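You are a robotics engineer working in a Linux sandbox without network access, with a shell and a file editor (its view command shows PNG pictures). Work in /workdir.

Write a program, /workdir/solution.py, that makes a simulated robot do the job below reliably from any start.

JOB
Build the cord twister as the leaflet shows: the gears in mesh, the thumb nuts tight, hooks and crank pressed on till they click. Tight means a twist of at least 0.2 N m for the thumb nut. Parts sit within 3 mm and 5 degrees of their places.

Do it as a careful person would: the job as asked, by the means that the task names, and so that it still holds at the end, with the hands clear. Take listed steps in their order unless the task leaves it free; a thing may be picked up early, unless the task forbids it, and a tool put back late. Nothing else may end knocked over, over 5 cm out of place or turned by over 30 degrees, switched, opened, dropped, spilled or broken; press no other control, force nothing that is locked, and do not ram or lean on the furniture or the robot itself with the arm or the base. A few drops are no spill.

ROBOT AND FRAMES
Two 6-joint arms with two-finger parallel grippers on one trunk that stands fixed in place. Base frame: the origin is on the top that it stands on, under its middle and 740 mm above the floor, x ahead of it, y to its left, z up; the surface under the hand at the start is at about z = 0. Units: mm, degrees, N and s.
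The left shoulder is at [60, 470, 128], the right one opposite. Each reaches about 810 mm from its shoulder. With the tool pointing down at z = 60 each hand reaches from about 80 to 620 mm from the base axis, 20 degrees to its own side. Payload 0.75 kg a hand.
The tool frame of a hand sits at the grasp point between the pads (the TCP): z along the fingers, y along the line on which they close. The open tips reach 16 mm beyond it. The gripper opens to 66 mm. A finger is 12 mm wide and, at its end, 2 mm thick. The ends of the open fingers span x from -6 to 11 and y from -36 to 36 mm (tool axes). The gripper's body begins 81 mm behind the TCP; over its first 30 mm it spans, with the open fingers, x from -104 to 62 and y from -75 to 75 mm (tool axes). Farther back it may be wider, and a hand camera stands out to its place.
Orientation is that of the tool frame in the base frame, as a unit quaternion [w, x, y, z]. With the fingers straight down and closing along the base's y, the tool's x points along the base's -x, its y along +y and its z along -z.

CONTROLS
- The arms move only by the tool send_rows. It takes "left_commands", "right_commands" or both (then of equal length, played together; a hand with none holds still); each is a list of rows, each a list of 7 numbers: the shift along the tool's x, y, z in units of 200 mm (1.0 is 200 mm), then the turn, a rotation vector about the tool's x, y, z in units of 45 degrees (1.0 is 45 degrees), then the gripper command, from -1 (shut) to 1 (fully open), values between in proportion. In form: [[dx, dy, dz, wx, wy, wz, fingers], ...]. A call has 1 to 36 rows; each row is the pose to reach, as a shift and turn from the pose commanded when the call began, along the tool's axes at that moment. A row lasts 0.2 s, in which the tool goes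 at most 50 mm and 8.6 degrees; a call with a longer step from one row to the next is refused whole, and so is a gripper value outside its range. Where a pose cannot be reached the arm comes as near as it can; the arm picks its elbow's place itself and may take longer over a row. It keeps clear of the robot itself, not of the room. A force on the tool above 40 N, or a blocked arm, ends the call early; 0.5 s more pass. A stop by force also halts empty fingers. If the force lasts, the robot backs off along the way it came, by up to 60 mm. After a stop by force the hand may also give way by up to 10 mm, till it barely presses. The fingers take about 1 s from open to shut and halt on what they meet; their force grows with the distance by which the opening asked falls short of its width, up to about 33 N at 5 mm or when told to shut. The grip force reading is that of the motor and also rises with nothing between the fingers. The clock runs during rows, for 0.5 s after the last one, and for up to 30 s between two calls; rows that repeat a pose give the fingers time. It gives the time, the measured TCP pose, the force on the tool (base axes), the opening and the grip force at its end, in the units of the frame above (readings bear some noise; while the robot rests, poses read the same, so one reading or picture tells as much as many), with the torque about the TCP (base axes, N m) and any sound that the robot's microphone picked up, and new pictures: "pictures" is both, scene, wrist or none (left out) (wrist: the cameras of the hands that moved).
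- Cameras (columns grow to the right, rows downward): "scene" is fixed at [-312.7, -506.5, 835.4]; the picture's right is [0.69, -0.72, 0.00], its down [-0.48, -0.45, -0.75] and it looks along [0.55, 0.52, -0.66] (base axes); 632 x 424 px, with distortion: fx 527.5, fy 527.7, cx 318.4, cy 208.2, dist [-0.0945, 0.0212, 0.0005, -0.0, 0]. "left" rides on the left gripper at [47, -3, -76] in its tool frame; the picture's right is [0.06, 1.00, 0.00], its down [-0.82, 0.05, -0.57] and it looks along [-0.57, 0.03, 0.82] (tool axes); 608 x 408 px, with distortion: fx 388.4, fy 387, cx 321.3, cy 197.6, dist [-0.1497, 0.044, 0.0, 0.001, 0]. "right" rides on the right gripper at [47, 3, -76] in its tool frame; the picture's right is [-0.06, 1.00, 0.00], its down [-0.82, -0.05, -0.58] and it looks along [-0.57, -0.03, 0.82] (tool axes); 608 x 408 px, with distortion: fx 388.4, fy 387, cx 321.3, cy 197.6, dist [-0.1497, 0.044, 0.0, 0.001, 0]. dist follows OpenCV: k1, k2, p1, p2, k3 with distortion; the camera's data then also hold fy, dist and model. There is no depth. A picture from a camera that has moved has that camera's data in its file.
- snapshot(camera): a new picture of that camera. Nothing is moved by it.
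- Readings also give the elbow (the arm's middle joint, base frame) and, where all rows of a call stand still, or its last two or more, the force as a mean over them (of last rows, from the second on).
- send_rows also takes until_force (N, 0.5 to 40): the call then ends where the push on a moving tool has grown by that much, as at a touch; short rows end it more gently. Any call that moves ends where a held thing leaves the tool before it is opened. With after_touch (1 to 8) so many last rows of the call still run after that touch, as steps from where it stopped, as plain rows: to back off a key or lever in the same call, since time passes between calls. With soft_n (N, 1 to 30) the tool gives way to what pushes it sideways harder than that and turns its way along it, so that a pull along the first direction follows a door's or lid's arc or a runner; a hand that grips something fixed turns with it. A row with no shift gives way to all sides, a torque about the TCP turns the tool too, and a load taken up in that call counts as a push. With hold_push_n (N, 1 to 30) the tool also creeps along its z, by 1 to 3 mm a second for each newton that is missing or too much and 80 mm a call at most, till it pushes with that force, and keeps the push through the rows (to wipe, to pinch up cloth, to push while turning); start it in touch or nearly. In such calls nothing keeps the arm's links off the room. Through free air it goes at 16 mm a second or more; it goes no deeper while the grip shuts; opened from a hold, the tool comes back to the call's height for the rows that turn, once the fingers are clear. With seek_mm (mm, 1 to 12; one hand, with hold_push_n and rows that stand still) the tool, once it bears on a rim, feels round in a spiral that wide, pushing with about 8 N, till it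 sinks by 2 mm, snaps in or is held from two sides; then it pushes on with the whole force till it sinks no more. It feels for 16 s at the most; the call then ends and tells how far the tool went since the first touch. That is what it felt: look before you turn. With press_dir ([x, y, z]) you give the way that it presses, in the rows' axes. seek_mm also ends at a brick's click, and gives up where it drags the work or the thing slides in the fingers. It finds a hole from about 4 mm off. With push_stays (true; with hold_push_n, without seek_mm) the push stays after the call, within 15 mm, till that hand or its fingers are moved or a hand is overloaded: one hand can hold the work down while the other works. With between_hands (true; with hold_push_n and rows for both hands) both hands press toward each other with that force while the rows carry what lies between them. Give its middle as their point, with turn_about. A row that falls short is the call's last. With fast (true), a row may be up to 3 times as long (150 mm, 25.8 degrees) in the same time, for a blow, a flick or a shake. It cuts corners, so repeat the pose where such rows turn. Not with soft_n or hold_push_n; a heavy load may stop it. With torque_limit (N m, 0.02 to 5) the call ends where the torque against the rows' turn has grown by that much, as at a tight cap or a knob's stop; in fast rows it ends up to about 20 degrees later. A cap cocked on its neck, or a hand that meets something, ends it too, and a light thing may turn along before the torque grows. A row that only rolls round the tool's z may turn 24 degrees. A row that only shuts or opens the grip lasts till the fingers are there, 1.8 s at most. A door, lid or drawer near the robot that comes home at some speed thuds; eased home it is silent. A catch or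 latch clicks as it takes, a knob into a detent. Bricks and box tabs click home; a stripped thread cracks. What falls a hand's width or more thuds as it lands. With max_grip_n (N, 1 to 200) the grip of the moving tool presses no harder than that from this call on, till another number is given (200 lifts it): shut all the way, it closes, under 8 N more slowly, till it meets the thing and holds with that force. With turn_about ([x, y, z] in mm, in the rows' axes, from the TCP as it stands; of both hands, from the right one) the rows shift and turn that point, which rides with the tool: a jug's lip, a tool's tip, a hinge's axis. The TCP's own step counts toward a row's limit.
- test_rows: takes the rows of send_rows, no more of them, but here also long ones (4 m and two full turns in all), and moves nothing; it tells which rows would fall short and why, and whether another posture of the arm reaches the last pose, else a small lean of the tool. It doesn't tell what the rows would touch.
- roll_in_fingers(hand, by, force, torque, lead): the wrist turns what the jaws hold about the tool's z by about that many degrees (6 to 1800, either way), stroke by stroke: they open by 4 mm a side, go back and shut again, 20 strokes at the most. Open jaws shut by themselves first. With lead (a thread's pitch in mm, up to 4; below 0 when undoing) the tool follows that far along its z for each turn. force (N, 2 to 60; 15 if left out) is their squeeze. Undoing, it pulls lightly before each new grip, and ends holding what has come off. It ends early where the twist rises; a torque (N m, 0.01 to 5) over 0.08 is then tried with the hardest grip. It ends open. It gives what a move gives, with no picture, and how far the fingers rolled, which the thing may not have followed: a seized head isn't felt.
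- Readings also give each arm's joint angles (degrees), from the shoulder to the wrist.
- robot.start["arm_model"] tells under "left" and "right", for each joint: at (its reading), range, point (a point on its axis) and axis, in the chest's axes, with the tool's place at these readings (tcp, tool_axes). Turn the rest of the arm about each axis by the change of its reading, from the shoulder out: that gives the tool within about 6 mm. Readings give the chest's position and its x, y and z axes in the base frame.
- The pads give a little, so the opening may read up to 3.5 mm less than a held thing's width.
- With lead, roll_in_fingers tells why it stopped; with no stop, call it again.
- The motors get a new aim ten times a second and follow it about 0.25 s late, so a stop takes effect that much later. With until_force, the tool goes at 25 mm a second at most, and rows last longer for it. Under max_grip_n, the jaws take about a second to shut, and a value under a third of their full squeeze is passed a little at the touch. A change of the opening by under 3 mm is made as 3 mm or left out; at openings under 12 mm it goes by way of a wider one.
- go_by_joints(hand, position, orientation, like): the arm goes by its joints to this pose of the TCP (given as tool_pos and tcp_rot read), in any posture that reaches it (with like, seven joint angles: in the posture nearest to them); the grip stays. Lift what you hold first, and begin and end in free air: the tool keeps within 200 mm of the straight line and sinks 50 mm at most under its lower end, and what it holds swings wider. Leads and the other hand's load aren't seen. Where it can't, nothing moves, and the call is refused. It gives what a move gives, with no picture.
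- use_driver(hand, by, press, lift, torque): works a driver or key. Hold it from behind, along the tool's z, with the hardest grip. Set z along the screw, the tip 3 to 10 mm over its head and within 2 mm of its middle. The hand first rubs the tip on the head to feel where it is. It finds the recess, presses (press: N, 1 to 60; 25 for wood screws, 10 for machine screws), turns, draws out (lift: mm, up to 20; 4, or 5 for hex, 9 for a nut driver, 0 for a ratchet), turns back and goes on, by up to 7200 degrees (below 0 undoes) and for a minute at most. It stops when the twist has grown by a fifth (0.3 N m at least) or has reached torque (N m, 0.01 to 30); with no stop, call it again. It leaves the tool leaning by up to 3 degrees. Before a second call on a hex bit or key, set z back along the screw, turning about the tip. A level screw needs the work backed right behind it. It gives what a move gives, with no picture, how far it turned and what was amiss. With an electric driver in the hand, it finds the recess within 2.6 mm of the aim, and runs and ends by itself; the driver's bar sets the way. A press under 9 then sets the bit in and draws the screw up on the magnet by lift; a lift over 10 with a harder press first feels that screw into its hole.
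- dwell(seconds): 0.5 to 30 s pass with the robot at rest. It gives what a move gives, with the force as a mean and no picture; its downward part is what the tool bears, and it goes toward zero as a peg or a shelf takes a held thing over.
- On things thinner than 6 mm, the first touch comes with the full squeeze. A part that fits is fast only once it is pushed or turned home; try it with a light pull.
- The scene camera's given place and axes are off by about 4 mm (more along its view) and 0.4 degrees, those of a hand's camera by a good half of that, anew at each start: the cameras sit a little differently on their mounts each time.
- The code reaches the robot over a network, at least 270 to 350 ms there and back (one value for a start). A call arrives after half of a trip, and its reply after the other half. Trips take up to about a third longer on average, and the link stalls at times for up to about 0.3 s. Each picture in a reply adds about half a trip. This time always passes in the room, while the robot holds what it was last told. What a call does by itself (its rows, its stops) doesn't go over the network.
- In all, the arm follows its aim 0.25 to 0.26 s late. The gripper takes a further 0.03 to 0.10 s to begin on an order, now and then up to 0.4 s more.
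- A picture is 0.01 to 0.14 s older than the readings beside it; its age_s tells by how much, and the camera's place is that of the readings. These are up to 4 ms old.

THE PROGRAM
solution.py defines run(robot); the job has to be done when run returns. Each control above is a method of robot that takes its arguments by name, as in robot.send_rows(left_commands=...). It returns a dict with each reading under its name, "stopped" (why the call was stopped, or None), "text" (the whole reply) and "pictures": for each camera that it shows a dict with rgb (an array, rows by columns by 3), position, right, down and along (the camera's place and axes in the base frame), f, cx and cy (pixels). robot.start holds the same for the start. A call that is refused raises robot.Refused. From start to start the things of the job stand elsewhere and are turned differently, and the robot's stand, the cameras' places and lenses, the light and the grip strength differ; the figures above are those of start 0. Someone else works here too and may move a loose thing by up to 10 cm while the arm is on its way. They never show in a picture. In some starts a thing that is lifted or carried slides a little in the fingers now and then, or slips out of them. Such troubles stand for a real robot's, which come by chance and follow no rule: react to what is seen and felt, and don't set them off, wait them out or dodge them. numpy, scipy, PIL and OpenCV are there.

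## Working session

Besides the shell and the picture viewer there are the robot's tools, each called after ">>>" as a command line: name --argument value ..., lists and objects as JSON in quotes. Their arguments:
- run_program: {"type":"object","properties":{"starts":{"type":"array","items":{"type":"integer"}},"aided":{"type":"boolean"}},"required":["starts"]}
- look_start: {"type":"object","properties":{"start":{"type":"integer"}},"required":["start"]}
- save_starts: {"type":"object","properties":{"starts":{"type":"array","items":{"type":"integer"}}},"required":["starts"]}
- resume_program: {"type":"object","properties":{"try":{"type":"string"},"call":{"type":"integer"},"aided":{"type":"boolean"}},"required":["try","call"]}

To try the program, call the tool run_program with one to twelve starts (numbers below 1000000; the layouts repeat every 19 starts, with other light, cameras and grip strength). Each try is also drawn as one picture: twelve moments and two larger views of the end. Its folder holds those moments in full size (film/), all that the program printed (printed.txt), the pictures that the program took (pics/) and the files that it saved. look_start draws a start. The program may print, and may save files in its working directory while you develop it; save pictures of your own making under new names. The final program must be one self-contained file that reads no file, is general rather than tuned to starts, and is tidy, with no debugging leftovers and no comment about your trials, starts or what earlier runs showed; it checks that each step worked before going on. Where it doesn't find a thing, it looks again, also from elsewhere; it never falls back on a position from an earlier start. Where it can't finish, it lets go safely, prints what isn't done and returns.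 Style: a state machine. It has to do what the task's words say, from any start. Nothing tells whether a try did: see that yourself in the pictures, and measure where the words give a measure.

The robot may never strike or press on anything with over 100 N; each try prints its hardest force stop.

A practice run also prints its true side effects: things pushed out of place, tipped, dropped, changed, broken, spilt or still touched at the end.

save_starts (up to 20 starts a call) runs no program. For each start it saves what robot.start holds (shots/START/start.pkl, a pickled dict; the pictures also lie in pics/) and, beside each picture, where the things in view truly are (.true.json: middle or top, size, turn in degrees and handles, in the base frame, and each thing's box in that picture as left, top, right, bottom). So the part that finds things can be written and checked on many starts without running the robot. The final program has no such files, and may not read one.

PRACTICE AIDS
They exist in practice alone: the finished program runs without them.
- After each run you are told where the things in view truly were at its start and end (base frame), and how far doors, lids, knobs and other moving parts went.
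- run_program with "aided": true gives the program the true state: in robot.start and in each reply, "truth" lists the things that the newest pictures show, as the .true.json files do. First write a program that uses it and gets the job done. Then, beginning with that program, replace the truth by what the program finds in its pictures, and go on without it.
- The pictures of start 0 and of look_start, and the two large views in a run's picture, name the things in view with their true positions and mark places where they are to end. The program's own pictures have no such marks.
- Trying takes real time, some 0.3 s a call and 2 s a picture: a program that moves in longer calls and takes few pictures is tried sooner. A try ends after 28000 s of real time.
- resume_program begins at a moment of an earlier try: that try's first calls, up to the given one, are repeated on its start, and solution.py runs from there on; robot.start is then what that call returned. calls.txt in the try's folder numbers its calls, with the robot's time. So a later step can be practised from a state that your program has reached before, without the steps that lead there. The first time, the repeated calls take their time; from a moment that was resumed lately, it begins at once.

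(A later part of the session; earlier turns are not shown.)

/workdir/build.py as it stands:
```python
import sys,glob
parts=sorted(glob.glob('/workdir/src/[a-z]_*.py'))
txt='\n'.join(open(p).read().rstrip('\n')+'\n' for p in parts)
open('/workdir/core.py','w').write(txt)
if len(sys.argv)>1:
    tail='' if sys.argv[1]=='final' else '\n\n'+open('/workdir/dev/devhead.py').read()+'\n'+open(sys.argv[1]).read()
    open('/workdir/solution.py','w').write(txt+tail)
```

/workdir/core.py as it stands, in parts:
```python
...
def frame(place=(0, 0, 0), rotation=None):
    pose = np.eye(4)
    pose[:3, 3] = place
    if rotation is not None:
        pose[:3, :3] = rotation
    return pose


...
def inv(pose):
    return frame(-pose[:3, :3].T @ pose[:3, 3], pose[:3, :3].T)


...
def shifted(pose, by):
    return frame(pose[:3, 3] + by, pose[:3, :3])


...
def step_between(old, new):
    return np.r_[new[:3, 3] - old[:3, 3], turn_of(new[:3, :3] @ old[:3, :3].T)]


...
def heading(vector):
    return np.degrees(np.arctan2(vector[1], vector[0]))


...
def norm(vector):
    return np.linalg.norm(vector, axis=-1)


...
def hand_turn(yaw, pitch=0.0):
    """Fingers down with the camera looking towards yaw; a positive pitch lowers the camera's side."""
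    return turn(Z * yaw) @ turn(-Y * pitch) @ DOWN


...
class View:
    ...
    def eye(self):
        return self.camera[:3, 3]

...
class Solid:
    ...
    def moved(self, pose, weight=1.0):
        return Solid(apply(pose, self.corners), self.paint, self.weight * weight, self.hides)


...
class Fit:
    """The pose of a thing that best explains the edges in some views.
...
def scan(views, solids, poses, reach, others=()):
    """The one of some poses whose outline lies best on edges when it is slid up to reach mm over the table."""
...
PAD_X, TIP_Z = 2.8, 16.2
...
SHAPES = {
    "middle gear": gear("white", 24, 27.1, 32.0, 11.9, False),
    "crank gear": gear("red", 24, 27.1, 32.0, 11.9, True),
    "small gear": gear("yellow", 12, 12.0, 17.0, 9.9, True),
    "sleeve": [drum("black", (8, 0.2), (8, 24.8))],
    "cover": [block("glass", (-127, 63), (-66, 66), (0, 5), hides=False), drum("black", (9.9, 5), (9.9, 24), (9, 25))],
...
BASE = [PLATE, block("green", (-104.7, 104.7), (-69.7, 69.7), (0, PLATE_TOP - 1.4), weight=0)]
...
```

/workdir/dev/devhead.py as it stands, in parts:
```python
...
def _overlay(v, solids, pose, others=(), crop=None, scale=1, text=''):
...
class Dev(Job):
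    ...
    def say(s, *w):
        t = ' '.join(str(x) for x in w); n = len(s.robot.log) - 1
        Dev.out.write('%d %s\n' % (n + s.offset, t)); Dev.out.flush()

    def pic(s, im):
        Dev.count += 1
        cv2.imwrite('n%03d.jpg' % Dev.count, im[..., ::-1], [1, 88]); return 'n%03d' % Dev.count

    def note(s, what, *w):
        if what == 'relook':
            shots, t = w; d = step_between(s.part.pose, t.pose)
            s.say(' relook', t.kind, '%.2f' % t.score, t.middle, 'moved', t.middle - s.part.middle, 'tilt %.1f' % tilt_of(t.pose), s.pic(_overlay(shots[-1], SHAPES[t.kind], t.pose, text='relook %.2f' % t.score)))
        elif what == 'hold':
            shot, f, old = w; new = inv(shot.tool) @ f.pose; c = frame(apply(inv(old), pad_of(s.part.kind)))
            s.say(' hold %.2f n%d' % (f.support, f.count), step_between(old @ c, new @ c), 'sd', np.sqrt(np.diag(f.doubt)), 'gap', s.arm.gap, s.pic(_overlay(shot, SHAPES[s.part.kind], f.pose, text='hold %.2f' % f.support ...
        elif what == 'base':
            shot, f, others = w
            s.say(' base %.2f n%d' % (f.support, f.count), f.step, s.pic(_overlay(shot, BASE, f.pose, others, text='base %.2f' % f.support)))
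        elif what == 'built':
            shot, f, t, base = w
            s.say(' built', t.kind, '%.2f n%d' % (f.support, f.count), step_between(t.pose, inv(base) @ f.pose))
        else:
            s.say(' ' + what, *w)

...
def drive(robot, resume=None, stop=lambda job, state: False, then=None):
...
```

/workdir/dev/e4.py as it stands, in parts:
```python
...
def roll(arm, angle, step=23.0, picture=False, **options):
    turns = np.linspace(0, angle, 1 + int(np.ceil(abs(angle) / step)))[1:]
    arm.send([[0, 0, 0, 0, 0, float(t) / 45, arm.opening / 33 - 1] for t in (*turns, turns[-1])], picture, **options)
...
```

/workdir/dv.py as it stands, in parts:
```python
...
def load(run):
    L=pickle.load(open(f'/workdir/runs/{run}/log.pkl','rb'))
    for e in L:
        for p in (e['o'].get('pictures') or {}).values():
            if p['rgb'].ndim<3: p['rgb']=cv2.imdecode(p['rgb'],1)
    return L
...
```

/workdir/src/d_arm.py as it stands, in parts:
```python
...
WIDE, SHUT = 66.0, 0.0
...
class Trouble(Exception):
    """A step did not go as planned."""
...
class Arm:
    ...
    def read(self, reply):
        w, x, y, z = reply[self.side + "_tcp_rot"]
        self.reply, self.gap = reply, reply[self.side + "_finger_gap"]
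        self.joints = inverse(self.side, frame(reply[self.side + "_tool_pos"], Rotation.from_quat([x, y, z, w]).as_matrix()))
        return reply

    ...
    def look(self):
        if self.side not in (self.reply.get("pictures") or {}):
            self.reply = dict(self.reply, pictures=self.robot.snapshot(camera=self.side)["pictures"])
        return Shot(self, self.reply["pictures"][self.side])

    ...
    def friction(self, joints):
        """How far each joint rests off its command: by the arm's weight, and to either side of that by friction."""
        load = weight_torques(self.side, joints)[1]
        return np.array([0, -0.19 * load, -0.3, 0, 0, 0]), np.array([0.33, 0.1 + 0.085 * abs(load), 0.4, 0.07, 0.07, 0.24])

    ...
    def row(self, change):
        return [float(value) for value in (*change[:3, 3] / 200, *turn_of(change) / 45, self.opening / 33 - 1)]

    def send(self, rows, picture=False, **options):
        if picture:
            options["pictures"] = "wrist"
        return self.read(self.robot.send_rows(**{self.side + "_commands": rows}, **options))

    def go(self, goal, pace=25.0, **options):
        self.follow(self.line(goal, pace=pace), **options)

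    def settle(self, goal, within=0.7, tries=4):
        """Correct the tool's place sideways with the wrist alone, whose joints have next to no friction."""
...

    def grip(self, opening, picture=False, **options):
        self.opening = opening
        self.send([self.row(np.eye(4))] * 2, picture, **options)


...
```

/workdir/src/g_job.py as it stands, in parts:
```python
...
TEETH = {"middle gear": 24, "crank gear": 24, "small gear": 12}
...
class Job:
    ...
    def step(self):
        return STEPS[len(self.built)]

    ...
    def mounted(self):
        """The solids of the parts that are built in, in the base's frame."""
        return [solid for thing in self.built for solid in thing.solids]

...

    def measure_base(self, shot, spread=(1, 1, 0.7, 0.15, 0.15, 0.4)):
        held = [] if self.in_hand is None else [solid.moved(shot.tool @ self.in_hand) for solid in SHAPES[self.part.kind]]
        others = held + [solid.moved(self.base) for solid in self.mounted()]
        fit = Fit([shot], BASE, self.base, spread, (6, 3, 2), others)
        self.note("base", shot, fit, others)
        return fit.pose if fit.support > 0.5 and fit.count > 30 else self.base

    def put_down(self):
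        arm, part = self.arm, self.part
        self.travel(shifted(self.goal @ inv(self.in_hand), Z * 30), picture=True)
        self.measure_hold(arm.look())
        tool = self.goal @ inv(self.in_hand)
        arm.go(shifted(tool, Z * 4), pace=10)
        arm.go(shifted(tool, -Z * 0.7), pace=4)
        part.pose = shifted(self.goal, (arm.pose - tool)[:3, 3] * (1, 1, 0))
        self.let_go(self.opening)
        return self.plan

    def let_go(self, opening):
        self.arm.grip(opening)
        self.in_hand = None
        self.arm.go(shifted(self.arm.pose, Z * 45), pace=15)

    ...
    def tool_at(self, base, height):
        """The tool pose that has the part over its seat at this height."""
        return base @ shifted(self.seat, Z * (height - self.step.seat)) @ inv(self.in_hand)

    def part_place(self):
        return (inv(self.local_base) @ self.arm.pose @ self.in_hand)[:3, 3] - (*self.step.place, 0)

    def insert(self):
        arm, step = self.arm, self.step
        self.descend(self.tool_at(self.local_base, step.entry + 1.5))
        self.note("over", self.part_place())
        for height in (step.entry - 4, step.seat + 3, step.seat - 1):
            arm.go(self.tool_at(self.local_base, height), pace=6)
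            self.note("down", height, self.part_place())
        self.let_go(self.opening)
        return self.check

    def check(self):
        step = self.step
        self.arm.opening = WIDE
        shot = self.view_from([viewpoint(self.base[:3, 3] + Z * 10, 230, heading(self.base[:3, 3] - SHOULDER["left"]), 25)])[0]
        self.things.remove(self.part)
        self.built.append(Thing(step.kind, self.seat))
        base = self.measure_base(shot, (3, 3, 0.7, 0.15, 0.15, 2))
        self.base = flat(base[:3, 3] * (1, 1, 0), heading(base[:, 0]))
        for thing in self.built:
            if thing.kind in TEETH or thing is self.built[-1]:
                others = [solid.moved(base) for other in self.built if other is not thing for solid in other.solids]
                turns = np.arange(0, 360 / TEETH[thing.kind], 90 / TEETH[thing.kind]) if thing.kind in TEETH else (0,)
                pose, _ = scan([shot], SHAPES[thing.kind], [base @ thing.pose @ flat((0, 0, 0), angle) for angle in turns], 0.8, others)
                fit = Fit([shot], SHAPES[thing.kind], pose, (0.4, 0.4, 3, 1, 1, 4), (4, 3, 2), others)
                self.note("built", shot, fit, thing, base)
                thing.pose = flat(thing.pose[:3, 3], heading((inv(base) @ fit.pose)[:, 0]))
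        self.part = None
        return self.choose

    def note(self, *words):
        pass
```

View /workdir/tmp/a.png

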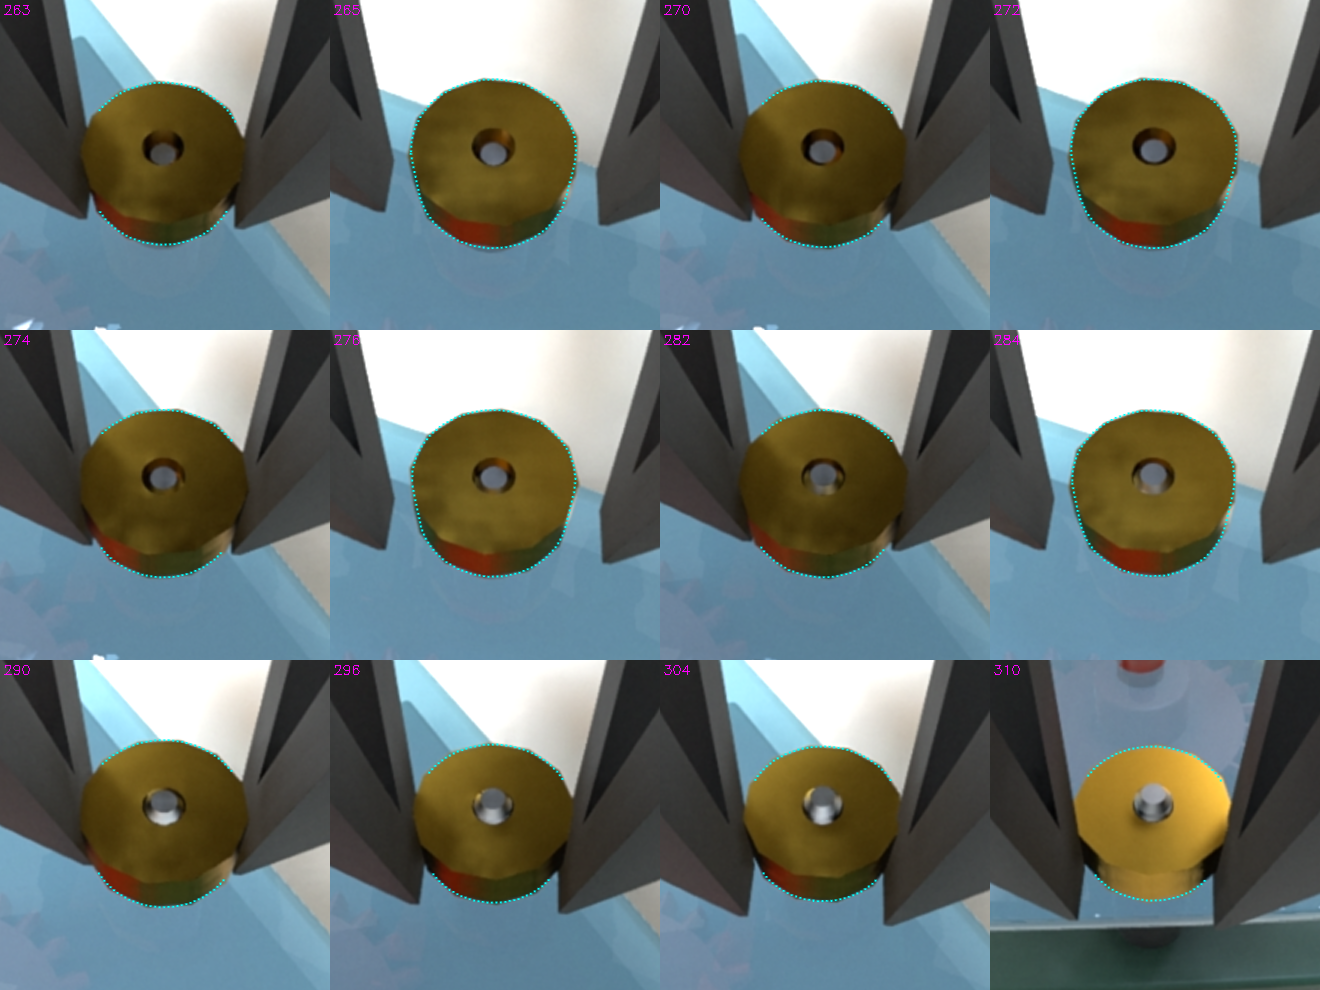

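```bash
cd /workdir && python3 - <<'E'
s=open('src/d_arm.py').read()
s=s.replace('''    def grip(self, opening''','''    def roll(self, angle, step=23.0, picture=False, **options):
        """Turn the last joint alone."""
        turns = np.linspace(0, angle, 2 + int(abs(angle) / step))[1:]
        rest = self.row(np.eye(4))
        self.send([[*rest[:5], float(part) / 45, rest[6]] for part in (*turns, turns[-1])], picture, **options)
        self.slack[5] = np.sign(angle) * self.friction(self.joints)[1][5]
        if self.reply["stopped"]:
            self.slack = np.zeros(6)

    def grip(self, opening''')
open('src/d_arm.py','w').write(s)
s=open('src/g_job.py').read()
old=s[s.index('    def measure_base('):s.index('    def put_down(')]
new='''    def measure_base(self, shot, spread=(1, 1, 0.7, 0.15, 0.15, 0.4)):
        held = [] if self.in_hand is None else [solid.moved(shot.tool @ self.in_hand) for solid in SHAPES[self.part.kind]]
        marks, others = BASE, held + [solid.moved(self.base) for solid in self.mounted()]
        if any(thing.kind == "cover" for thing in self.built):
            marks, others = [solid for solid in BASE + self.mounted() if solid.paint and solid.corners[:, 2].max() > 40], held
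        fit = Fit([shot], marks, self.base, spread, (10, 6, 3, 2), others)
        self.note("base", shot, fit, others, marks)
        return fit.pose if fit.support > 0.5 and fit.count > 30 else self.base

'''
s=s.replace(old,new)
s=s.replace('''        for height in (step.entry - 4, step.seat + 3, step.seat - 1):
            arm.go(self.tool_at(self.local_base, height), pace=6)
            self.note("down", height, self.part_place())
        self.let_go(self.opening)
        return self.check
''','''        for height in (step.entry - 4, step.seat + 3, step.seat - 1):
            arm.go(self.tool_at(self.local_base, height), pace=6)
            self.note("down", height, self.part_place())
        if step.kind == "nut":
            self.nut, self.in_hand = arm.pose @ self.in_hand, None
            arm.roll(165 - arm.joints[5], torque_limit=0.2)
            self.stiff = False
            return self.screw
        self.let_go(self.opening)
        return self.check

    def find_nut(self):
        shot = self.arm.look()
        guess = frame(self.nut[:3, 3])
        pose, _ = scan([shot], SHAPES["nut"], [guess], 8)
        fit = Fit([shot], SHAPES["nut"], pose, (2, 2, 2, 0.3, 0.3, 0.01), (8, 5, 3, 2))
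        self.note("nut", shot, fit)
        if fit.support < 0.5:
            raise Trouble("the nut is not on its post")
        self.nut = fit.pose

    def screw(self):
        arm = self.arm
        arm.grip(38)
        arm.roll(-165 - arm.joints[5], picture=True)
        self.find_nut()
        rotation = hand_turn(heading(-arm.pose[:, 0]))
        goal = frame(self.nut[:3, 3] + Z * 3 - rotation @ (0.7, 0, TIP_Z), rotation)
        if norm(step_between(arm.pose, goal)[2:5]) > 1.2:
            arm.go(shifted(goal, Z * 4), pace=6)
            arm.go(goal, pace=6)
        arm.settle(goal)
        arm.grip(SHUT)
        self.note("shut", step_between(goal, arm.pose), arm.gap)
        if self.stiff:
            return self.tighten
        arm.roll(330, torque_limit=0.2)
        self.note("turned", step_between(goal, arm.pose), arm.gap, arm.reply["left_torque"], arm.reply["stopped"], arm.joints[5])
        self.stiff = bool(arm.reply["stopped"])
        return self.screw

    def tighten(self):
        arm = self.arm
        for _ in range(14):
            arm.roll(1.5, 0.8, picture=True)
            self.note("tight", arm.joints[5], arm.reply["left_torque"], arm.gap, arm.reply.get("sound"), [(t['centre'], t['yaw']) for t in arm.reply['truth'] if t['name'] in ('thumb nut', 'twister base') and t['centre'][2] > 20])
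        self.let_go(38)
        return self.check
''')
s=s.replace("step.seat + 3, step.seat - 1):","step.seat + 3, step.seat - 1)[:2 if step.kind == 'nut' else 3]:")
s=s.replace('''            if thing.kind in TEETH or thing is self.built[-1]:''','''            if thing.kind in TEETH and len(self.built) < 6 or thing is self.built[-1]:''')
open('src/g_job.py','w').write(s)
s=open('dev/devhead.py').read()
s=s.replace("shot, f, others = w","shot, f, others, marks = w").replace("_overlay(shot, BASE, f.pose, others","_overlay(shot, marks, f.pose, others")
s=s.replace("        elif what == 'built':","""        elif what == 'nut':
            shot, f = w
            s.say(' nut %.2f' % f.support, f.pose[:3, 3], 'in tool', (inv(shot.tool) @ f.pose)[:3, 3], s.pic(_overlay(shot, SHAPES['nut'], f.pose)))
        elif what == 'built':""")
open('dev/devhead.py','w').write(s)
E
cat > dev/e2.py <<'E'
def run(robot):
    drive(robot, stop=lambda job, state: len(job.built) == 10)
E
python3 build.py dev/e2.py
```

```text
(no output)
```

>>> resume_program --try "017_start3" --call 246 --aided true

```text
start 3: the program ran to its end; ended at 747 s after 80 calls; force stops 0; side effects: none; picture: runs/021_start3/film.png
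truly, at the start (base frame, mm): twister base middle [272.0, 140.0, 29.0], turned -85.0 degrees; middle gear middle [222.0, 508.0, 11.0], turned -104.0 degrees; crank gear middle [211.0, 410.0, 21.0], turned 64.0 degrees; small gear middle [461.0, 243.0, 21.0], turned 106.0 degrees; spacer sleeve middle [454.0, 6.0, 13.0], turned -75.0 degrees; small gear middle [409.0, 539.0, 21.0], turned -161.0 degrees; spacer sleeve middle [282.0, 404.0, 13.0], turned -16.0 degrees; small gear middle [449.0, 306.0, 21.0], turned 15.0 degrees; spacer sleeve middle [396.0, 320.0, 13.0], turned 67.0 degrees; cover plate middle [194.0, -160.0, 13.0], turned 61.0 degrees; thumb nut middle [286.0, 354.0, 7.0], turned -171.0 degrees; cord hook middle [410.0, -144.0, 6.0], turned 2.0 degrees; thumb nut middle [387.0, 255.0, 7.0], turned 79.0 degrees; cord hook middle [428.0, 66.0, 8.0], turned -159.0 degrees; cord hook middle [452.0, 149.0, 8.0], turned 34.0 degrees; hand crank middle [490.0, -182.0, 9.0], turned -104.0 degrees
truly, at the end (base frame, mm): twister base middle [268.0, 144.0, 29.0], turned -82.0 degrees; middle gear middle [271.0, 119.0, 24.0], turned -171.0 degrees; crank gear middle [263.0, 179.0, 34.0], turned 30.0 degrees; small gear middle [307.0, 147.0, 34.0], turned 143.0 degrees; spacer sleeve middle [224.0, 79.0, 24.0], turned -98.0 degrees; small gear middle [229.0, 136.0, 34.0], turned 113.0 degrees; spacer sleeve middle [255.0, 231.0, 24.0], turned -77.0 degrees; small gear middle [278.0, 74.0, 34.0], turned 52.0 degrees; spacer sleeve middle [327.0, 93.0, 24.0], turned 6.0 degrees; cover plate middle [267.0, 151.0, 49.0], turned -82.0 degrees; thumb nut middle [255.0, 231.0, 48.0], turned 154.0 degrees; thumb nut middle [387.0, 255.0, 7.0], turned 79.0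 degrees; cord hook middle [428.0, 66.0, 8.0], turned -159.0 degrees; cord hook middle [452.0, 149.0, 8.0], turned 34.0 degrees; hand crank middle [490.0, -182.0, 9.0], turned -104.0 degrees; white bracelet middle [308.0, -400.0, 9.0], turned -2.0 degrees
resume 018_start3/state_246.pkl 0.0
built 10 calls 81
```

```bash
cd /workdir && cat runs/021_start3/notes.txt | cut -c1-230 | grep -v SCREW
```

```text
246 LOCATE left nut t=576
247  relook nut 0.88 [288.15 353.49   5.93] moved [ 0.5  -0.47 -2.11] tilt 0.1 n001
247 GRASP left nut t=579
249  relook nut 0.90 [288.3  353.43   6.29] moved [ 0.15 -0.06  0.36] tilt 0.2 n002
256  gripped 24.6
257  hold 0.96 n67 [ 0.24  0.11  0.29 -0.04  1.28 -0.06] sd [0.26 0.19 0.29 1.3  1.69 1.77] gap 24.6 n003
257 CARRY left nut t=592
258  hold 0.94 n65 [-0.01  0.    0.05 -0.06  0.68  0.06] sd [0.28 0.2  0.3  1.31 1.68 1.75] gap 24.6 n004
258  base 0.95 n108 [ 0.95  0.5  -0.32 -0.02 -0.   -0.45] n005
258 INSERT left nut t=596
261  over [-0.1  -0.02 58.38]
262  down 53.3 [ 0.47  0.19 53.28]
263  down 44.0 [ 0.1  -0.05 45.81]
266  nut 0.83 [263.48 229.98  45.46] in tool [-2.14 -0.53 16.03] n006
269  shut [-0.04  0.65 -0.71  0.1   0.05 -0.37] 23.4
270  turned [-2.8   0.1  -1.34  0.61  0.23 29.77] 23.4 [-0.02, 0.03, 0.13] None 165.44907106806713
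272  nut 0.82 [261.74 230.48  44.41] in tool [-0.3  -1.36 18.12] n007
277  shut [-0.54  1.   -1.05  1.06  0.08  0.1 ] 24.6
278  turned [-2.74 -0.44 -1.48  1.14  0.01 30.13] 23.0 [0.17, 0.04, 0.06] None 164.79785750292413
280  nut 0.82 [258.87 231.7   43.28] in tool [-0.98  3.26 18.69] n008
282  shut [ 0.24 -0.1  -0.6   0.99  0.97 -0.15] 24.6
283  turned [-0.48 -1.78 -0.7   1.03  0.64 30.09] 23.0 [0.04, -0.13, 0.14] None 165.83600477446657
285  nut 0.82 [257.54 232.09  42.76] in tool [-0.1  -0.04 19.21] n009
288  shut [-0.07  0.56 -0.38  0.07  0.05 -0.02] 24.6
289  turned [-2.15  0.13 -1.12  0.4   0.37 30.02] 24.6 [-0.08, 0.12, 0.13] None 165.35444660574748
291  nut 0.74 [256.23 232.56  42.  ] in tool [ 1.82 -0.45 18.33] n010
293  shut [ 0.41 -0.22 -1.03 -0.03  0.12  0.41] 25.0
294  turned [-0.28 -0.88 -1.84  0.17  0.24 31.06] 25.0 [-0.13, 0.13, 0.09] None 165.00474457819814
296  nut 0.75 [256.19 232.8   40.85] in tool [ 0.57 -0.22 18.4 ] n011
297  shut [ 0.46 -0.16 -0.79  0.19  0.25  0.1 ] 23.0
298  turned [-1.42 -0.8  -1.41  0.38  0.37 31.01] 23.0 [-0.04, -0.16, 0.18] None 164.55280358197118
300  nut 0.74 [255.17 232.95  39.98] in tool [ 0.56  0.1  18.77] n012
301  shut [ 0.29 -0.19 -0.33  0.32  0.43  0.41] 24.6
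302  turned [  2.74  -0.3   -0.34   0.03   0.09 -72.14] 23.0 [-0.12, 0.02, -0.36] stopped in row 4 (left hand): the torque grew by the amount asked; the commanded pose is now the measured one -91.925925903792
304  nut 0.82 [255.13 232.99  39.85] in tool [-1.35  2.38 18.94] n013
308  shut [ 0.8  -1.01 -0.42 -0.18  0.5  -0.41] 25.0
308 TIGHTEN left nut t=712
309  tight -163.3105713622647 [-0.09, -0.1, 0.31] 25.0 None [([268.0, 144.0, 29.0], -82.0), ([255.0, 231.0, 48.0], 156.0)]
310  tight -161.71681165690356 [0.1, -0.06, 0.32] 25.0 None [([268.0, 144.0, 29.0], -82.0), ([255.0, 231.0, 48.0], 155.0)]
311  tight -159.7841924500962 [0.03, 0.12, 0.29] 25.0 None [([268.0, 144.0, 29.0], -82.0), ([255.0, 231.0, 48.0], 155.0)]
312  tight -158.54818495209167 [0.04, 0.08, 0.27] 25.0 None [([268.0, 144.0, 29.0], -82.0), ([255.0, 231.0, 48.0], 155.0)]
313  tight -157.18827078210134 [0.03, 0.12, 0.28] 25.0 None [([268.0, 144.0, 29.0], -82.0), ([255.0, 231.0, 48.0], 155.0)]
314  tight -155.61990417943446 [0.06, 0.02, 0.27] 25.0 None [([268.0, 144.0, 29.0], -82.0), ([255.0, 231.0, 48.0], 154.0)]
315  tight -153.49628728095894 [-0.07, -0.14, 0.14] 25.0 None [([268.0, 144.0, 29.0], -82.0), ([255.0, 231.0, 48.0], 154.0)]
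316  tight -151.90308226967394 [0.06, 0.09, 0.22] 25.0 None [([268.0, 144.0, 29.0], -82.0), ([255.0, 231.0, 48.0], 154.0)]
317  tight -150.77341985608123 [0.04, 0.04, 0.26] 25.0 None [([268.0, 144.0, 29.0], -82.0), ([255.0, 231.0, 48.0], 154.0)]
318  tight -149.66927921521798 [-0.16, -0.04, 0.22] 24.6 None [([268.0, 144.0, 29.0], -82.0), ([255.0, 231.0, 48.0], 154.0)]
319  tight -147.7752437377564 [0.0, 0.08, 0.19] 24.6 None [([268.0, 144.0, 29.0], -82.0), ([255.0, 231.0, 48.0], 154.0)]
320  tight -146.04184137320604 [-0.01, -0.04, 0.2] 24.6 None [([268.0, 144.0, 29.0], -82.0), ([255.0, 231.0, 48.0], 154.0)]
321  tight -144.7654996048529 [0.04, -0.01, 0.19] 24.3 None [([268.0, 144.0, 29.0], -82.0), ([255.0, 231.0, 48.0], 154.0)]
322  tight -143.40588084029517 [-0.03, 0.09, 0.14] 24.3 None [([268.0, 144.0, 29.0], -82.0), ([255.0, 231.0, 48.0], 154.0)]
324 CHECK left nut t=738
326  base 0.75 n325 [-3.54 -3.85 -0.65 -0.1   0.02  2.14] n014
326  built nut 0.88 n59 [-0.71 -0.49 -1.01  0.15  0.49  0.62]
```

```bash
cd /workdir && python3 - <<'E'
from dv import *
L=load('021_start3')
for i,e in enumerate(L):
    o=e['o']
    if 'left_finger_gap' in o and o['left_finger_gap']<30 and i<64: print(i+246,o['left_finger_gap'],o['left_grip_force'],o['left_torque'][2],end=' | ')
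print(L[56]['o']['text'])
E
cat > dev/e5.py <<'E'
def then(job):
    arm = job.arm
    def st(*w):
        o = arm.reply
        tr = {t['name']: t['yaw'] for t in o.get('truth', []) if t['name'] in ('thumb nut', 'twister base') and t['centre'][2] > 20}
        job.say(*w, 'j6 %.1f' % arm.joints[5], 'T', o['left_torque'][2], 'gap', arm.gap, o['left_grip_force'], (o['stopped'] or '')[:20], o.get('sound'), tr)
    job.stiff = True
    for speed, limit in ((1, 0.2), (1, 0.25), (1, 0.3), (3, 0.25), (3, 0.3), (3, 0.35), (3, 0.4), (3, 0.5), (8, 0.4), (8, 0.5), (20, 5)):
        job.screw()
        arm.roll(30 if speed > 1 else 20, speed, picture=True, torque_limit=limit); st('speed', speed, 'limit', limit)
    job.screw()
    o = arm.read(job.robot.roll_in_fingers(hand='left', by=90, lead=1.0, torque=0.6, force=60)); job.say(o['stopped'], o['fingers rolled'])
    arm.look(); job.say([(t['name'], t['yaw']) for t in job.robot.log[-1]['o']['truth']])
def run(robot):
    drive(robot, stop=lambda job, state: True, then=then)
E
python3 build.py dev/e5.py
```

```text
256 24.6 25.7 0.03 | 257 24.6 25.7 0.03 | 258 24.6 26.5 0.04 | 259 24.6 26.6 0.06 | 260 24.6 26.1 -0.04 | 261 24.6 26.0 -0.07 | 262 24.6 26.4 -0.04 | 263 24.6 26.0 -0.05 | 264 24.6 26.1 0.11 | 269 23.4 26.5 0.01 | 270 23.4 26.1 0.13 | 277 24.6 26.7 0.01 | 278 23.0 25.5 0.06 | 282 24.6 25.9 0.06 | 283 23.0 25.7 0.14 | 288 24.6 26.4 0.03 | 289 24.6 25.6 0.13 | 293 25.0 26.2 -0.1 | 294 25.0 26.3 0.09 | 297 23.0 25.8 -0.09 | 298 23.0 25.5 0.18 | 301 24.6 26.0 -0.11 | 302 23.0 25.6 -0.36 | 308 25.0 26.6 0.06 | 309 25.0 26.0 0.31 | time: 703.0
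left_tool_pos: [256.3, 235.7, 58.9]
left_tcp_rot: [-0.014, -0.372, 0.928, 0.004]
left_ft_force: [0.8, -0.2, 0.6]
left_torque: [-0.12, 0.02, -0.36]
left_finger_gap: 23.0
left_grip_force: 25.6
left_joint angles: [49.1, 0.3, 0.0, 124.0, 1.7, 56.6, 91.8]
left_elbow: [100.0, 423.9, 427.9]
right_tool_pos: [267.3, -422.0, 215.7]
right_tcp_rot: [-0.003, -0.014, 1.0, -0.005]
right_ft_force: [-0.3, -0.8, 0.0]
right_torque: [-0.04, -0.01, 0.0]
right_finger_gap: 65.9
right_grip_force: 0.0
right_joint angles: [13.5, -27.5, 0.0, 118.6, -0.5, 89.3, 11.9]
right_elbow: [-22.9, -490.0, 422.1]
left joints allow a turn about the tool's z of: [260.0, -80.0]
chest position: [0.1, -0.1, 127.8]
chest axes: [[1.0, 0.0, 0.0], [0.0, 1.0, 0.0], [0.0, 0.0, 1.0]]
stopped in row 4 (left hand): the torque grew by the amount asked; the commanded pose is now the measured one
```

>>> resume_program --try "021_start3" --call 302 --aided true

```text
start 3: the program ran to its end; ended at 857 s after 85 calls; force stops 0; side effects: tw cover is still touched; picture: runs/022_start3/film.png
truly, at the start (base frame, mm): twister base middle [272.0, 140.0, 29.0], turned -85.0 degrees; middle gear middle [222.0, 508.0, 11.0], turned -104.0 degrees; crank gear middle [211.0, 410.0, 21.0], turned 64.0 degrees; small gear middle [461.0, 243.0, 21.0], turned 106.0 degrees; spacer sleeve middle [454.0, 6.0, 13.0], turned -75.0 degrees; small gear middle [409.0, 539.0, 21.0], turned -161.0 degrees; spacer sleeve middle [282.0, 404.0, 13.0], turned -16.0 degrees; small gear middle [449.0, 306.0, 21.0], turned 15.0 degrees; spacer sleeve middle [396.0, 320.0, 13.0], turned 67.0 degrees; cover plate middle [194.0, -160.0, 13.0], turned 61.0 degrees; thumb nut middle [286.0, 354.0, 7.0], turned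 -171.0 degrees; cord hook middle [410.0, -144.0, 6.0], turned 2.0 degrees; thumb nut middle [387.0, 255.0, 7.0], turned 79.0 degrees; cord hook middle [428.0, 66.0, 8.0], turned -159.0 degrees; cord hook middle [452.0, 149.0, 8.0], turned 34.0 degrees; hand crank middle [490.0, -182.0, 9.0], turned -104.0 degrees
truly, at the end (base frame, mm): twister base middle [267.0, 144.0, 29.0], turned -82.0 degrees; middle gear middle [271.0, 120.0, 24.0], turned -171.0 degrees; crank gear middle [262.0, 179.0, 34.0], turned 30.0 degrees; small gear middle [306.0, 147.0, 34.0], turned 143.0 degrees; spacer sleeve middle [224.0, 79.0, 24.0], turned -98.0 degrees; small gear middle [228.0, 136.0, 34.0], turned 113.0 degrees; spacer sleeve middle [254.0, 231.0, 24.0], turned -77.0 degrees; small gear middle [277.0, 74.0, 34.0], turned 52.0 degrees; cover plate middle [266.0, 151.0, 49.0], turned -82.0 degrees; thumb nut middle [254.0, 231.0, 48.0], turned 122.0 degrees; thumb nut middle [387.0, 255.0, 7.0], turned 79.0 degrees; cord hook middle [452.0, 149.0, 8.0], turned 34.0 degrees; hand crank middle [490.0, -182.0, 9.0], turned -104.0 degrees; white bracelet middle [308.0, -400.0, 9.0], turned -2.0 degrees; teal bracelet middle [203.0, -410.0, 9.0], turned -8.0 degrees; brass knob middle [300.0, -310.0, 11.0], turned -90.0 degrees
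resume 021_start3/state_302.pkl 0.51
built 9 calls 86
```

```bash
cd /workdir && cat runs/022_start3/notes.txt | cut -c1-330 | grep -v SCREW
```

```text
304  nut 0.82 [255.34 233.19  39.56] in tool [-1.35  2.38 18.93] n001
309  shut [-0.35  0.19  0.08  0.54  0.56 -0.14] 25.0
310 speed 1 limit 0.2 j6 -162.1 T -0.18 gap 25.0 25.4 stopped in row 4 (le None {'twister base': -82.0, 'thumb nut': 156.0}
312  nut 0.78 [255.19 232.52  39.9 ] in tool [ 1.93  0.66 18.83] n002
317  shut [ 0.38  0.29 -0.08  0.1   0.72 -0.15] 25.0
318 speed 1 limit 0.25 j6 -144.5 T 0.13 gap 24.3 26.1  None {'twister base': -82.0, 'thumb nut': 155.0}
320  nut 0.80 [255.38 233.07  39.86] in tool [ 0.47  0.76 18.77] n003
323  shut [ 0.27 -0.55 -0.25 -0.16  0.75  0.  ] 24.6
324 speed 1 limit 0.3 j6 -145.9 T 0.14 gap 24.6 25.9  None {'twister base': -82.0, 'thumb nut': 154.0}
326  nut 0.77 [255.43 232.93  39.7 ] in tool [-1.48 -0.26 18.82] n004
330  shut [-0.25  0.69 -0.29  0.17  0.81  0.16] 24.6
331 speed 3 limit 0.25 j6 -134.5 T 0.16 gap 23.0 26.1  None {'twister base': -82.0, 'thumb nut': 153.0}
333  nut 0.83 [255.38 233.03  39.98] in tool [ 1.93  0.05 18.7 ] n005
338  shut [ 0.17 -0.73 -0.36  0.04  0.63 -0.16] 24.6
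339 speed 3 limit 0.3 j6 -134.3 T 0.2 gap 23.0 25.9  None {'twister base': -82.0, 'thumb nut': 153.0}
341  nut 0.83 [255.11 233.01  39.84] in tool [-0.61  0.88 18.8 ] n006
343  shut [ 0.17  0.23 -0.24  0.06  0.88  0.16] 24.6
344 speed 3 limit 0.35 j6 -134.5 T 0.13 gap 23.4 26.7  None {'twister base': -82.0, 'thumb nut': 152.0}
346  nut 0.84 [255.36 233.02  40.05] in tool [ 1.2  -0.24 18.72] n007
347  shut [ 0.13  0.75 -0.47  0.1   1.13  0.01] 24.6
348 speed 3 limit 0.4 j6 -135.1 T 0.13 gap 23.4 25.8  None {'twister base': -82.0, 'thumb nut': 152.0}
350  nut 0.81 [255.22 232.93  39.98] in tool [ 1.83 -1.49 18.74] n008
356  shut [-0.06  0.21 -0.9   0.11  0.15  0.24] 24.6
357 speed 3 limit 0.5 j6 -135.9 T 0.06 gap 23.7 26.0  None {'twister base': -82.0, 'thumb nut': 151.0}
359  nut 0.85 [255.07 232.74  39.88] in tool [ 1.46  2.37 17.91] n009
366  shut [ 0.36  0.2  -1.4  -0.14  0.18  0.26] 24.6
367 speed 8 limit 0.4 j6 -135.0 T 0.07 gap 24.6 25.9  None {'twister base': -82.0, 'thumb nut': 123.0}
369  nut 0.75 [255.24 232.87  40.01] in tool [ 1.23 -0.72 17.75] n010
373  shut [-0.18  0.43 -0.7   0.08 -0.1   0.41] 25.0
374 speed 8 limit 0.5 j6 -136.6 T 0.53 gap 24.3 25.5  None {'twister base': -82.0, 'thumb nut': 123.0}
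376  nut 0.82 [255.33 233.09  39.88] in tool [ 0.67  1.67 17.94] n011
380  shut [-0.27  0.51 -0.37  0.24 -0.07  0.17] 25.0
381 speed 20 limit 5 j6 -136.0 T 0.41 gap 24.6 25.8  None {'twister base': -82.0, 'thumb nut': 122.0}
383  nut 0.77 [255.38 233.13  39.93] in tool [ 0.66 -1.43 18.55] n012
385  shut [-0.52  0.53 -0.89  0.3  -0.38  0.09] 25.0
386 None 90.0
387 [('twister base', -82.0), ('middle gear', -171.0), ('crank gear', 30.0), ('small gear', 143.0), ('spacer sleeve', -98.0), ('small gear', 113.0), ('spacer sleeve', -77.0), ('small gear', 52.0), ('spacer sleeve', 6.0), ('cover plate', -82.0), ('thumb nut', 122.0), ('thumb nut', 79.0), ('cord hook', -159.0), ('cord hook', 34.0)
```

```bash
cd /workdir && cat > dev/e5.py <<'E'
def then(job):
    arm = job.arm
    def yaw(): return [t['yaw'] for t in arm.reply.get('truth', []) if t['name'] in ('thumb nut',) and t['centre'][2] > 20]
    def take(x, up, j6=-100):
        arm.grip(38); arm.roll(j6 - arm.joints[5], picture=True); job.find_nut()
        rotation = hand_turn(heading(-arm.pose[:, 0]))
        goal = frame(job.nut[:3, 3] + Z * up - rotation @ (x, 0, TIP_Z), rotation)
        arm.go(shifted(goal, Z * 4), pace=6); arm.go(goal, pace=6); arm.settle(goal); arm.grip(SHUT, picture=True)
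        s = arm.look(); f = Fit([s], SHAPES['nut'], job.nut, (2, 2, 2, 0.3, 0.3, 0.01), (8, 5, 3, 2))
        job.say('take', x, up, (inv(s.tool) @ f.pose)[:3, 3], arm.gap, yaw())
    def steps(n, d, every=4):
        out = []
        for k in range(n):
            arm.roll(d, abs(d) / 2 + 0.01, picture=k % every == every - 1); out.append('%.2f' % arm.reply['left_torque'][2] + (str(yaw()) + 'g%.1f' % arm.gap if k % every == every - 1 else ''))
        job.say('   ', *out, arm.reply.get('sound'))
    take(2.8, 2); steps(16, -4); steps(32, 4)
    for x in (-1, 1, 2.8, 4.5):
        for up in (1.7, 3.5, 6):
            take(x, up); steps(10, 2.5, 5)
def run(robot):
    drive(robot, stop=lambda job, state: True, then=then)
E
python3 build.py dev/e5.py
```

```text
(no output)
```

>>> resume_program --try "021_start3" --call 302 --aided true

```text
start 3: the program ran to its end; ended at 1087 s after 257 calls; force stops 0; side effects: tw nut0 is still touched; picture: runs/023_start3/film.png
truly, at the start (base frame, mm): twister base middle [272.0, 140.0, 29.0], turned -85.0 degrees; middle gear middle [222.0, 508.0, 11.0], turned -104.0 degrees; crank gear middle [211.0, 410.0, 21.0], turned 64.0 degrees; small gear middle [461.0, 243.0, 21.0], turned 106.0 degrees; spacer sleeve middle [454.0, 6.0, 13.0], turned -75.0 degrees; small gear middle [409.0, 539.0, 21.0], turned -161.0 degrees; spacer sleeve middle [282.0, 404.0, 13.0], turned -16.0 degrees; small gear middle [449.0, 306.0, 21.0], turned 15.0 degrees; spacer sleeve middle [396.0, 320.0, 13.0], turned 67.0 degrees; cover plate middle [194.0, -160.0, 13.0], turned 61.0 degrees; thumb nut middle [286.0, 354.0, 7.0], turned -171.0 degrees; cord hook middle [410.0, -144.0, 6.0], turned 2.0 degrees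; thumb nut middle [387.0, 255.0, 7.0], turned 79.0 degrees; cord hook middle [428.0, 66.0, 8.0], turned -159.0 degrees; cord hook middle [452.0, 149.0, 8.0], turned 34.0 degrees; hand crank middle [490.0, -182.0, 9.0], turned -104.0 degrees
truly, at the end (base frame, mm): twister base middle [267.0, 144.0, 29.0], turned -82.0 degrees; middle gear middle [271.0, 120.0, 24.0], turned -171.0 degrees; crank gear middle [262.0, 179.0, 34.0], turned 30.0 degrees; small gear middle [306.0, 148.0, 34.0], turned 143.0 degrees; spacer sleeve middle [224.0, 79.0, 24.0], turned -97.0 degrees; small gear middle [228.0, 136.0, 34.0], turned 113.0 degrees; spacer sleeve middle [254.0, 232.0, 24.0], turned -77.0 degrees; small gear middle [277.0, 75.0, 34.0], turned 52.0 degrees; cover plate middle [266.0, 152.0, 49.0], turned -82.0 degrees; thumb nut middle [254.0, 231.0, 48.0], turned 7.0 degrees; thumb nut middle [387.0, 255.0, 7.0], turned 79.0 degrees; cord hook middle [452.0, 149.0, 8.0], turned 34.0 degrees; hand crank middle [490.0, -182.0, 9.0], turned -104.0 degrees; white bracelet middle [308.0, -400.0, 9.0], turned -2.0 degrees; teal bracelet middle [203.0, -410.0, 9.0], turned -8.0 degrees; brass knob middle [300.0, -310.0, 11.0], turned -90.0 degrees
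resume 022_start3/state_302.pkl 0.0
built 9 calls 258
```

```bash
cd /workdir && cat runs/023_start3/notes.txt | cut -c1-430 | grep -v ' nut '
```

```text
308 take 2.8 2 [ 3.26  0.16 18.2 ] 24.0 [157.0]
324     -0.31 -0.25 -0.12 -0.16[173.0]g24.0 -0.10 -0.16 -0.17 -0.18[-172.0]g24.0 -0.18 -0.15 -0.18 -0.17[-155.0]g24.0 -0.16 -0.11 -0.13 -0.08[-137.0]g23.7 None
356     0.03 0.10 0.08 0.13[-150.0]g23.4 0.12 0.17 0.15 0.15[-164.0]g23.0 0.15 0.22 0.13 0.18[-179.0]g23.0 0.20 0.17 0.17 0.13[165.0]g23.0 0.16 0.17 0.12 0.23[150.0]g23.0 0.24 0.21 0.22 0.25[134.0]g23.0 0.17 0.25 0.20 0.29[118.0]g23.0 0.21 0.26 0.17 0.28[102.0]g23.0 None
361 take -1 1.7 [-1.85  0.21 18.35] 25.0 [102.0]
371     0.15 0.13 0.10 0.11 0.13[90.0]g24.6 0.12 0.12 0.15 0.16 0.16[78.0]g24.6 None
380 take -1 3.5 [-1.29  0.27 18.44] 23.4 [78.0]
390     0.14 0.23 0.25 0.19 0.29[66.0]g23.4 0.23 0.13 0.15 0.19 0.24[53.0]g23.4 None
395 take -1 6 [-1.6   0.15 23.26] 25.0 [54.0]
405     0.19 0.18 0.08 -0.04 0.11[54.0]g23.7 0.11 0.11 0.32 0.36 0.42[54.0]g23.4 None
411 take 1 1.7 [ 0.53  0.09 18.3 ] 25.0 [54.0]
421     0.15 0.18 0.14 0.20 0.21[43.0]g25.0 0.27 0.21 0.21 0.27 0.19[34.0]g24.6 None
426 take 1 3.5 [ 1.3   0.16 20.33] 24.0 [35.0]
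436     0.44 0.41 0.35 0.31 0.29[35.0]g25.0 0.27 0.23 0.24 0.25 0.20[35.0]g24.6 None
445 take 1 6 [ 1.48  0.21 20.49] 24.0 [35.0]
455     0.49 0.48 0.41 0.39 0.33[35.0]g25.0 0.36 0.27 0.20 0.24 0.17[35.0]g24.6 None
463 take 2.8 1.7 [ 2.04  0.12 18.14] 23.7 [36.0]
473     0.22 0.26 0.21 0.22 0.14[24.0]g23.7 0.19 0.21 0.18 0.20 0.17[11.0]g23.7 None
481 take 2.8 3.5 [ 2.58  0.11 18.31] 25.0 [12.0]
491     0.16 0.21 0.12 0.15 0.11[10.0]g24.0 0.09 0.12 0.16 0.24 0.26[5.0]g23.0 None
500 take 2.8 6 [ 3.41  0.05 20.95] 25.0 [6.0]
510     0.27 0.19 0.20 0.15 0.08[6.0]g24.3 0.07 0.09 0.18 0.30 0.32[6.0]g23.0 None
515 take 4.5 1.7 [ 4.45  0.11 18.3 ] 25.0 [6.0]
525     0.27 0.25 0.19 0.06 0.12[6.0]g24.0 0.13 0.18 0.10 0.26 0.32[6.0]g23.0 None
534 take 4.5 3.5 [ 3.84  0.14 19.6 ] 25.0 [7.0]
544     0.25 0.16 0.18 0.13 0.11[7.0]g24.0 0.06 0.19 0.26 0.28 0.33[7.0]g23.0 None
549 take 4.5 6 [ 3.85  0.14 22.3 ] 25.0 [7.0]
559     0.19 0.22 0.20 0.08 0.11[7.0]g24.0 0.15 0.21 0.25 0.28 0.37[7.0]g23.0 None
```

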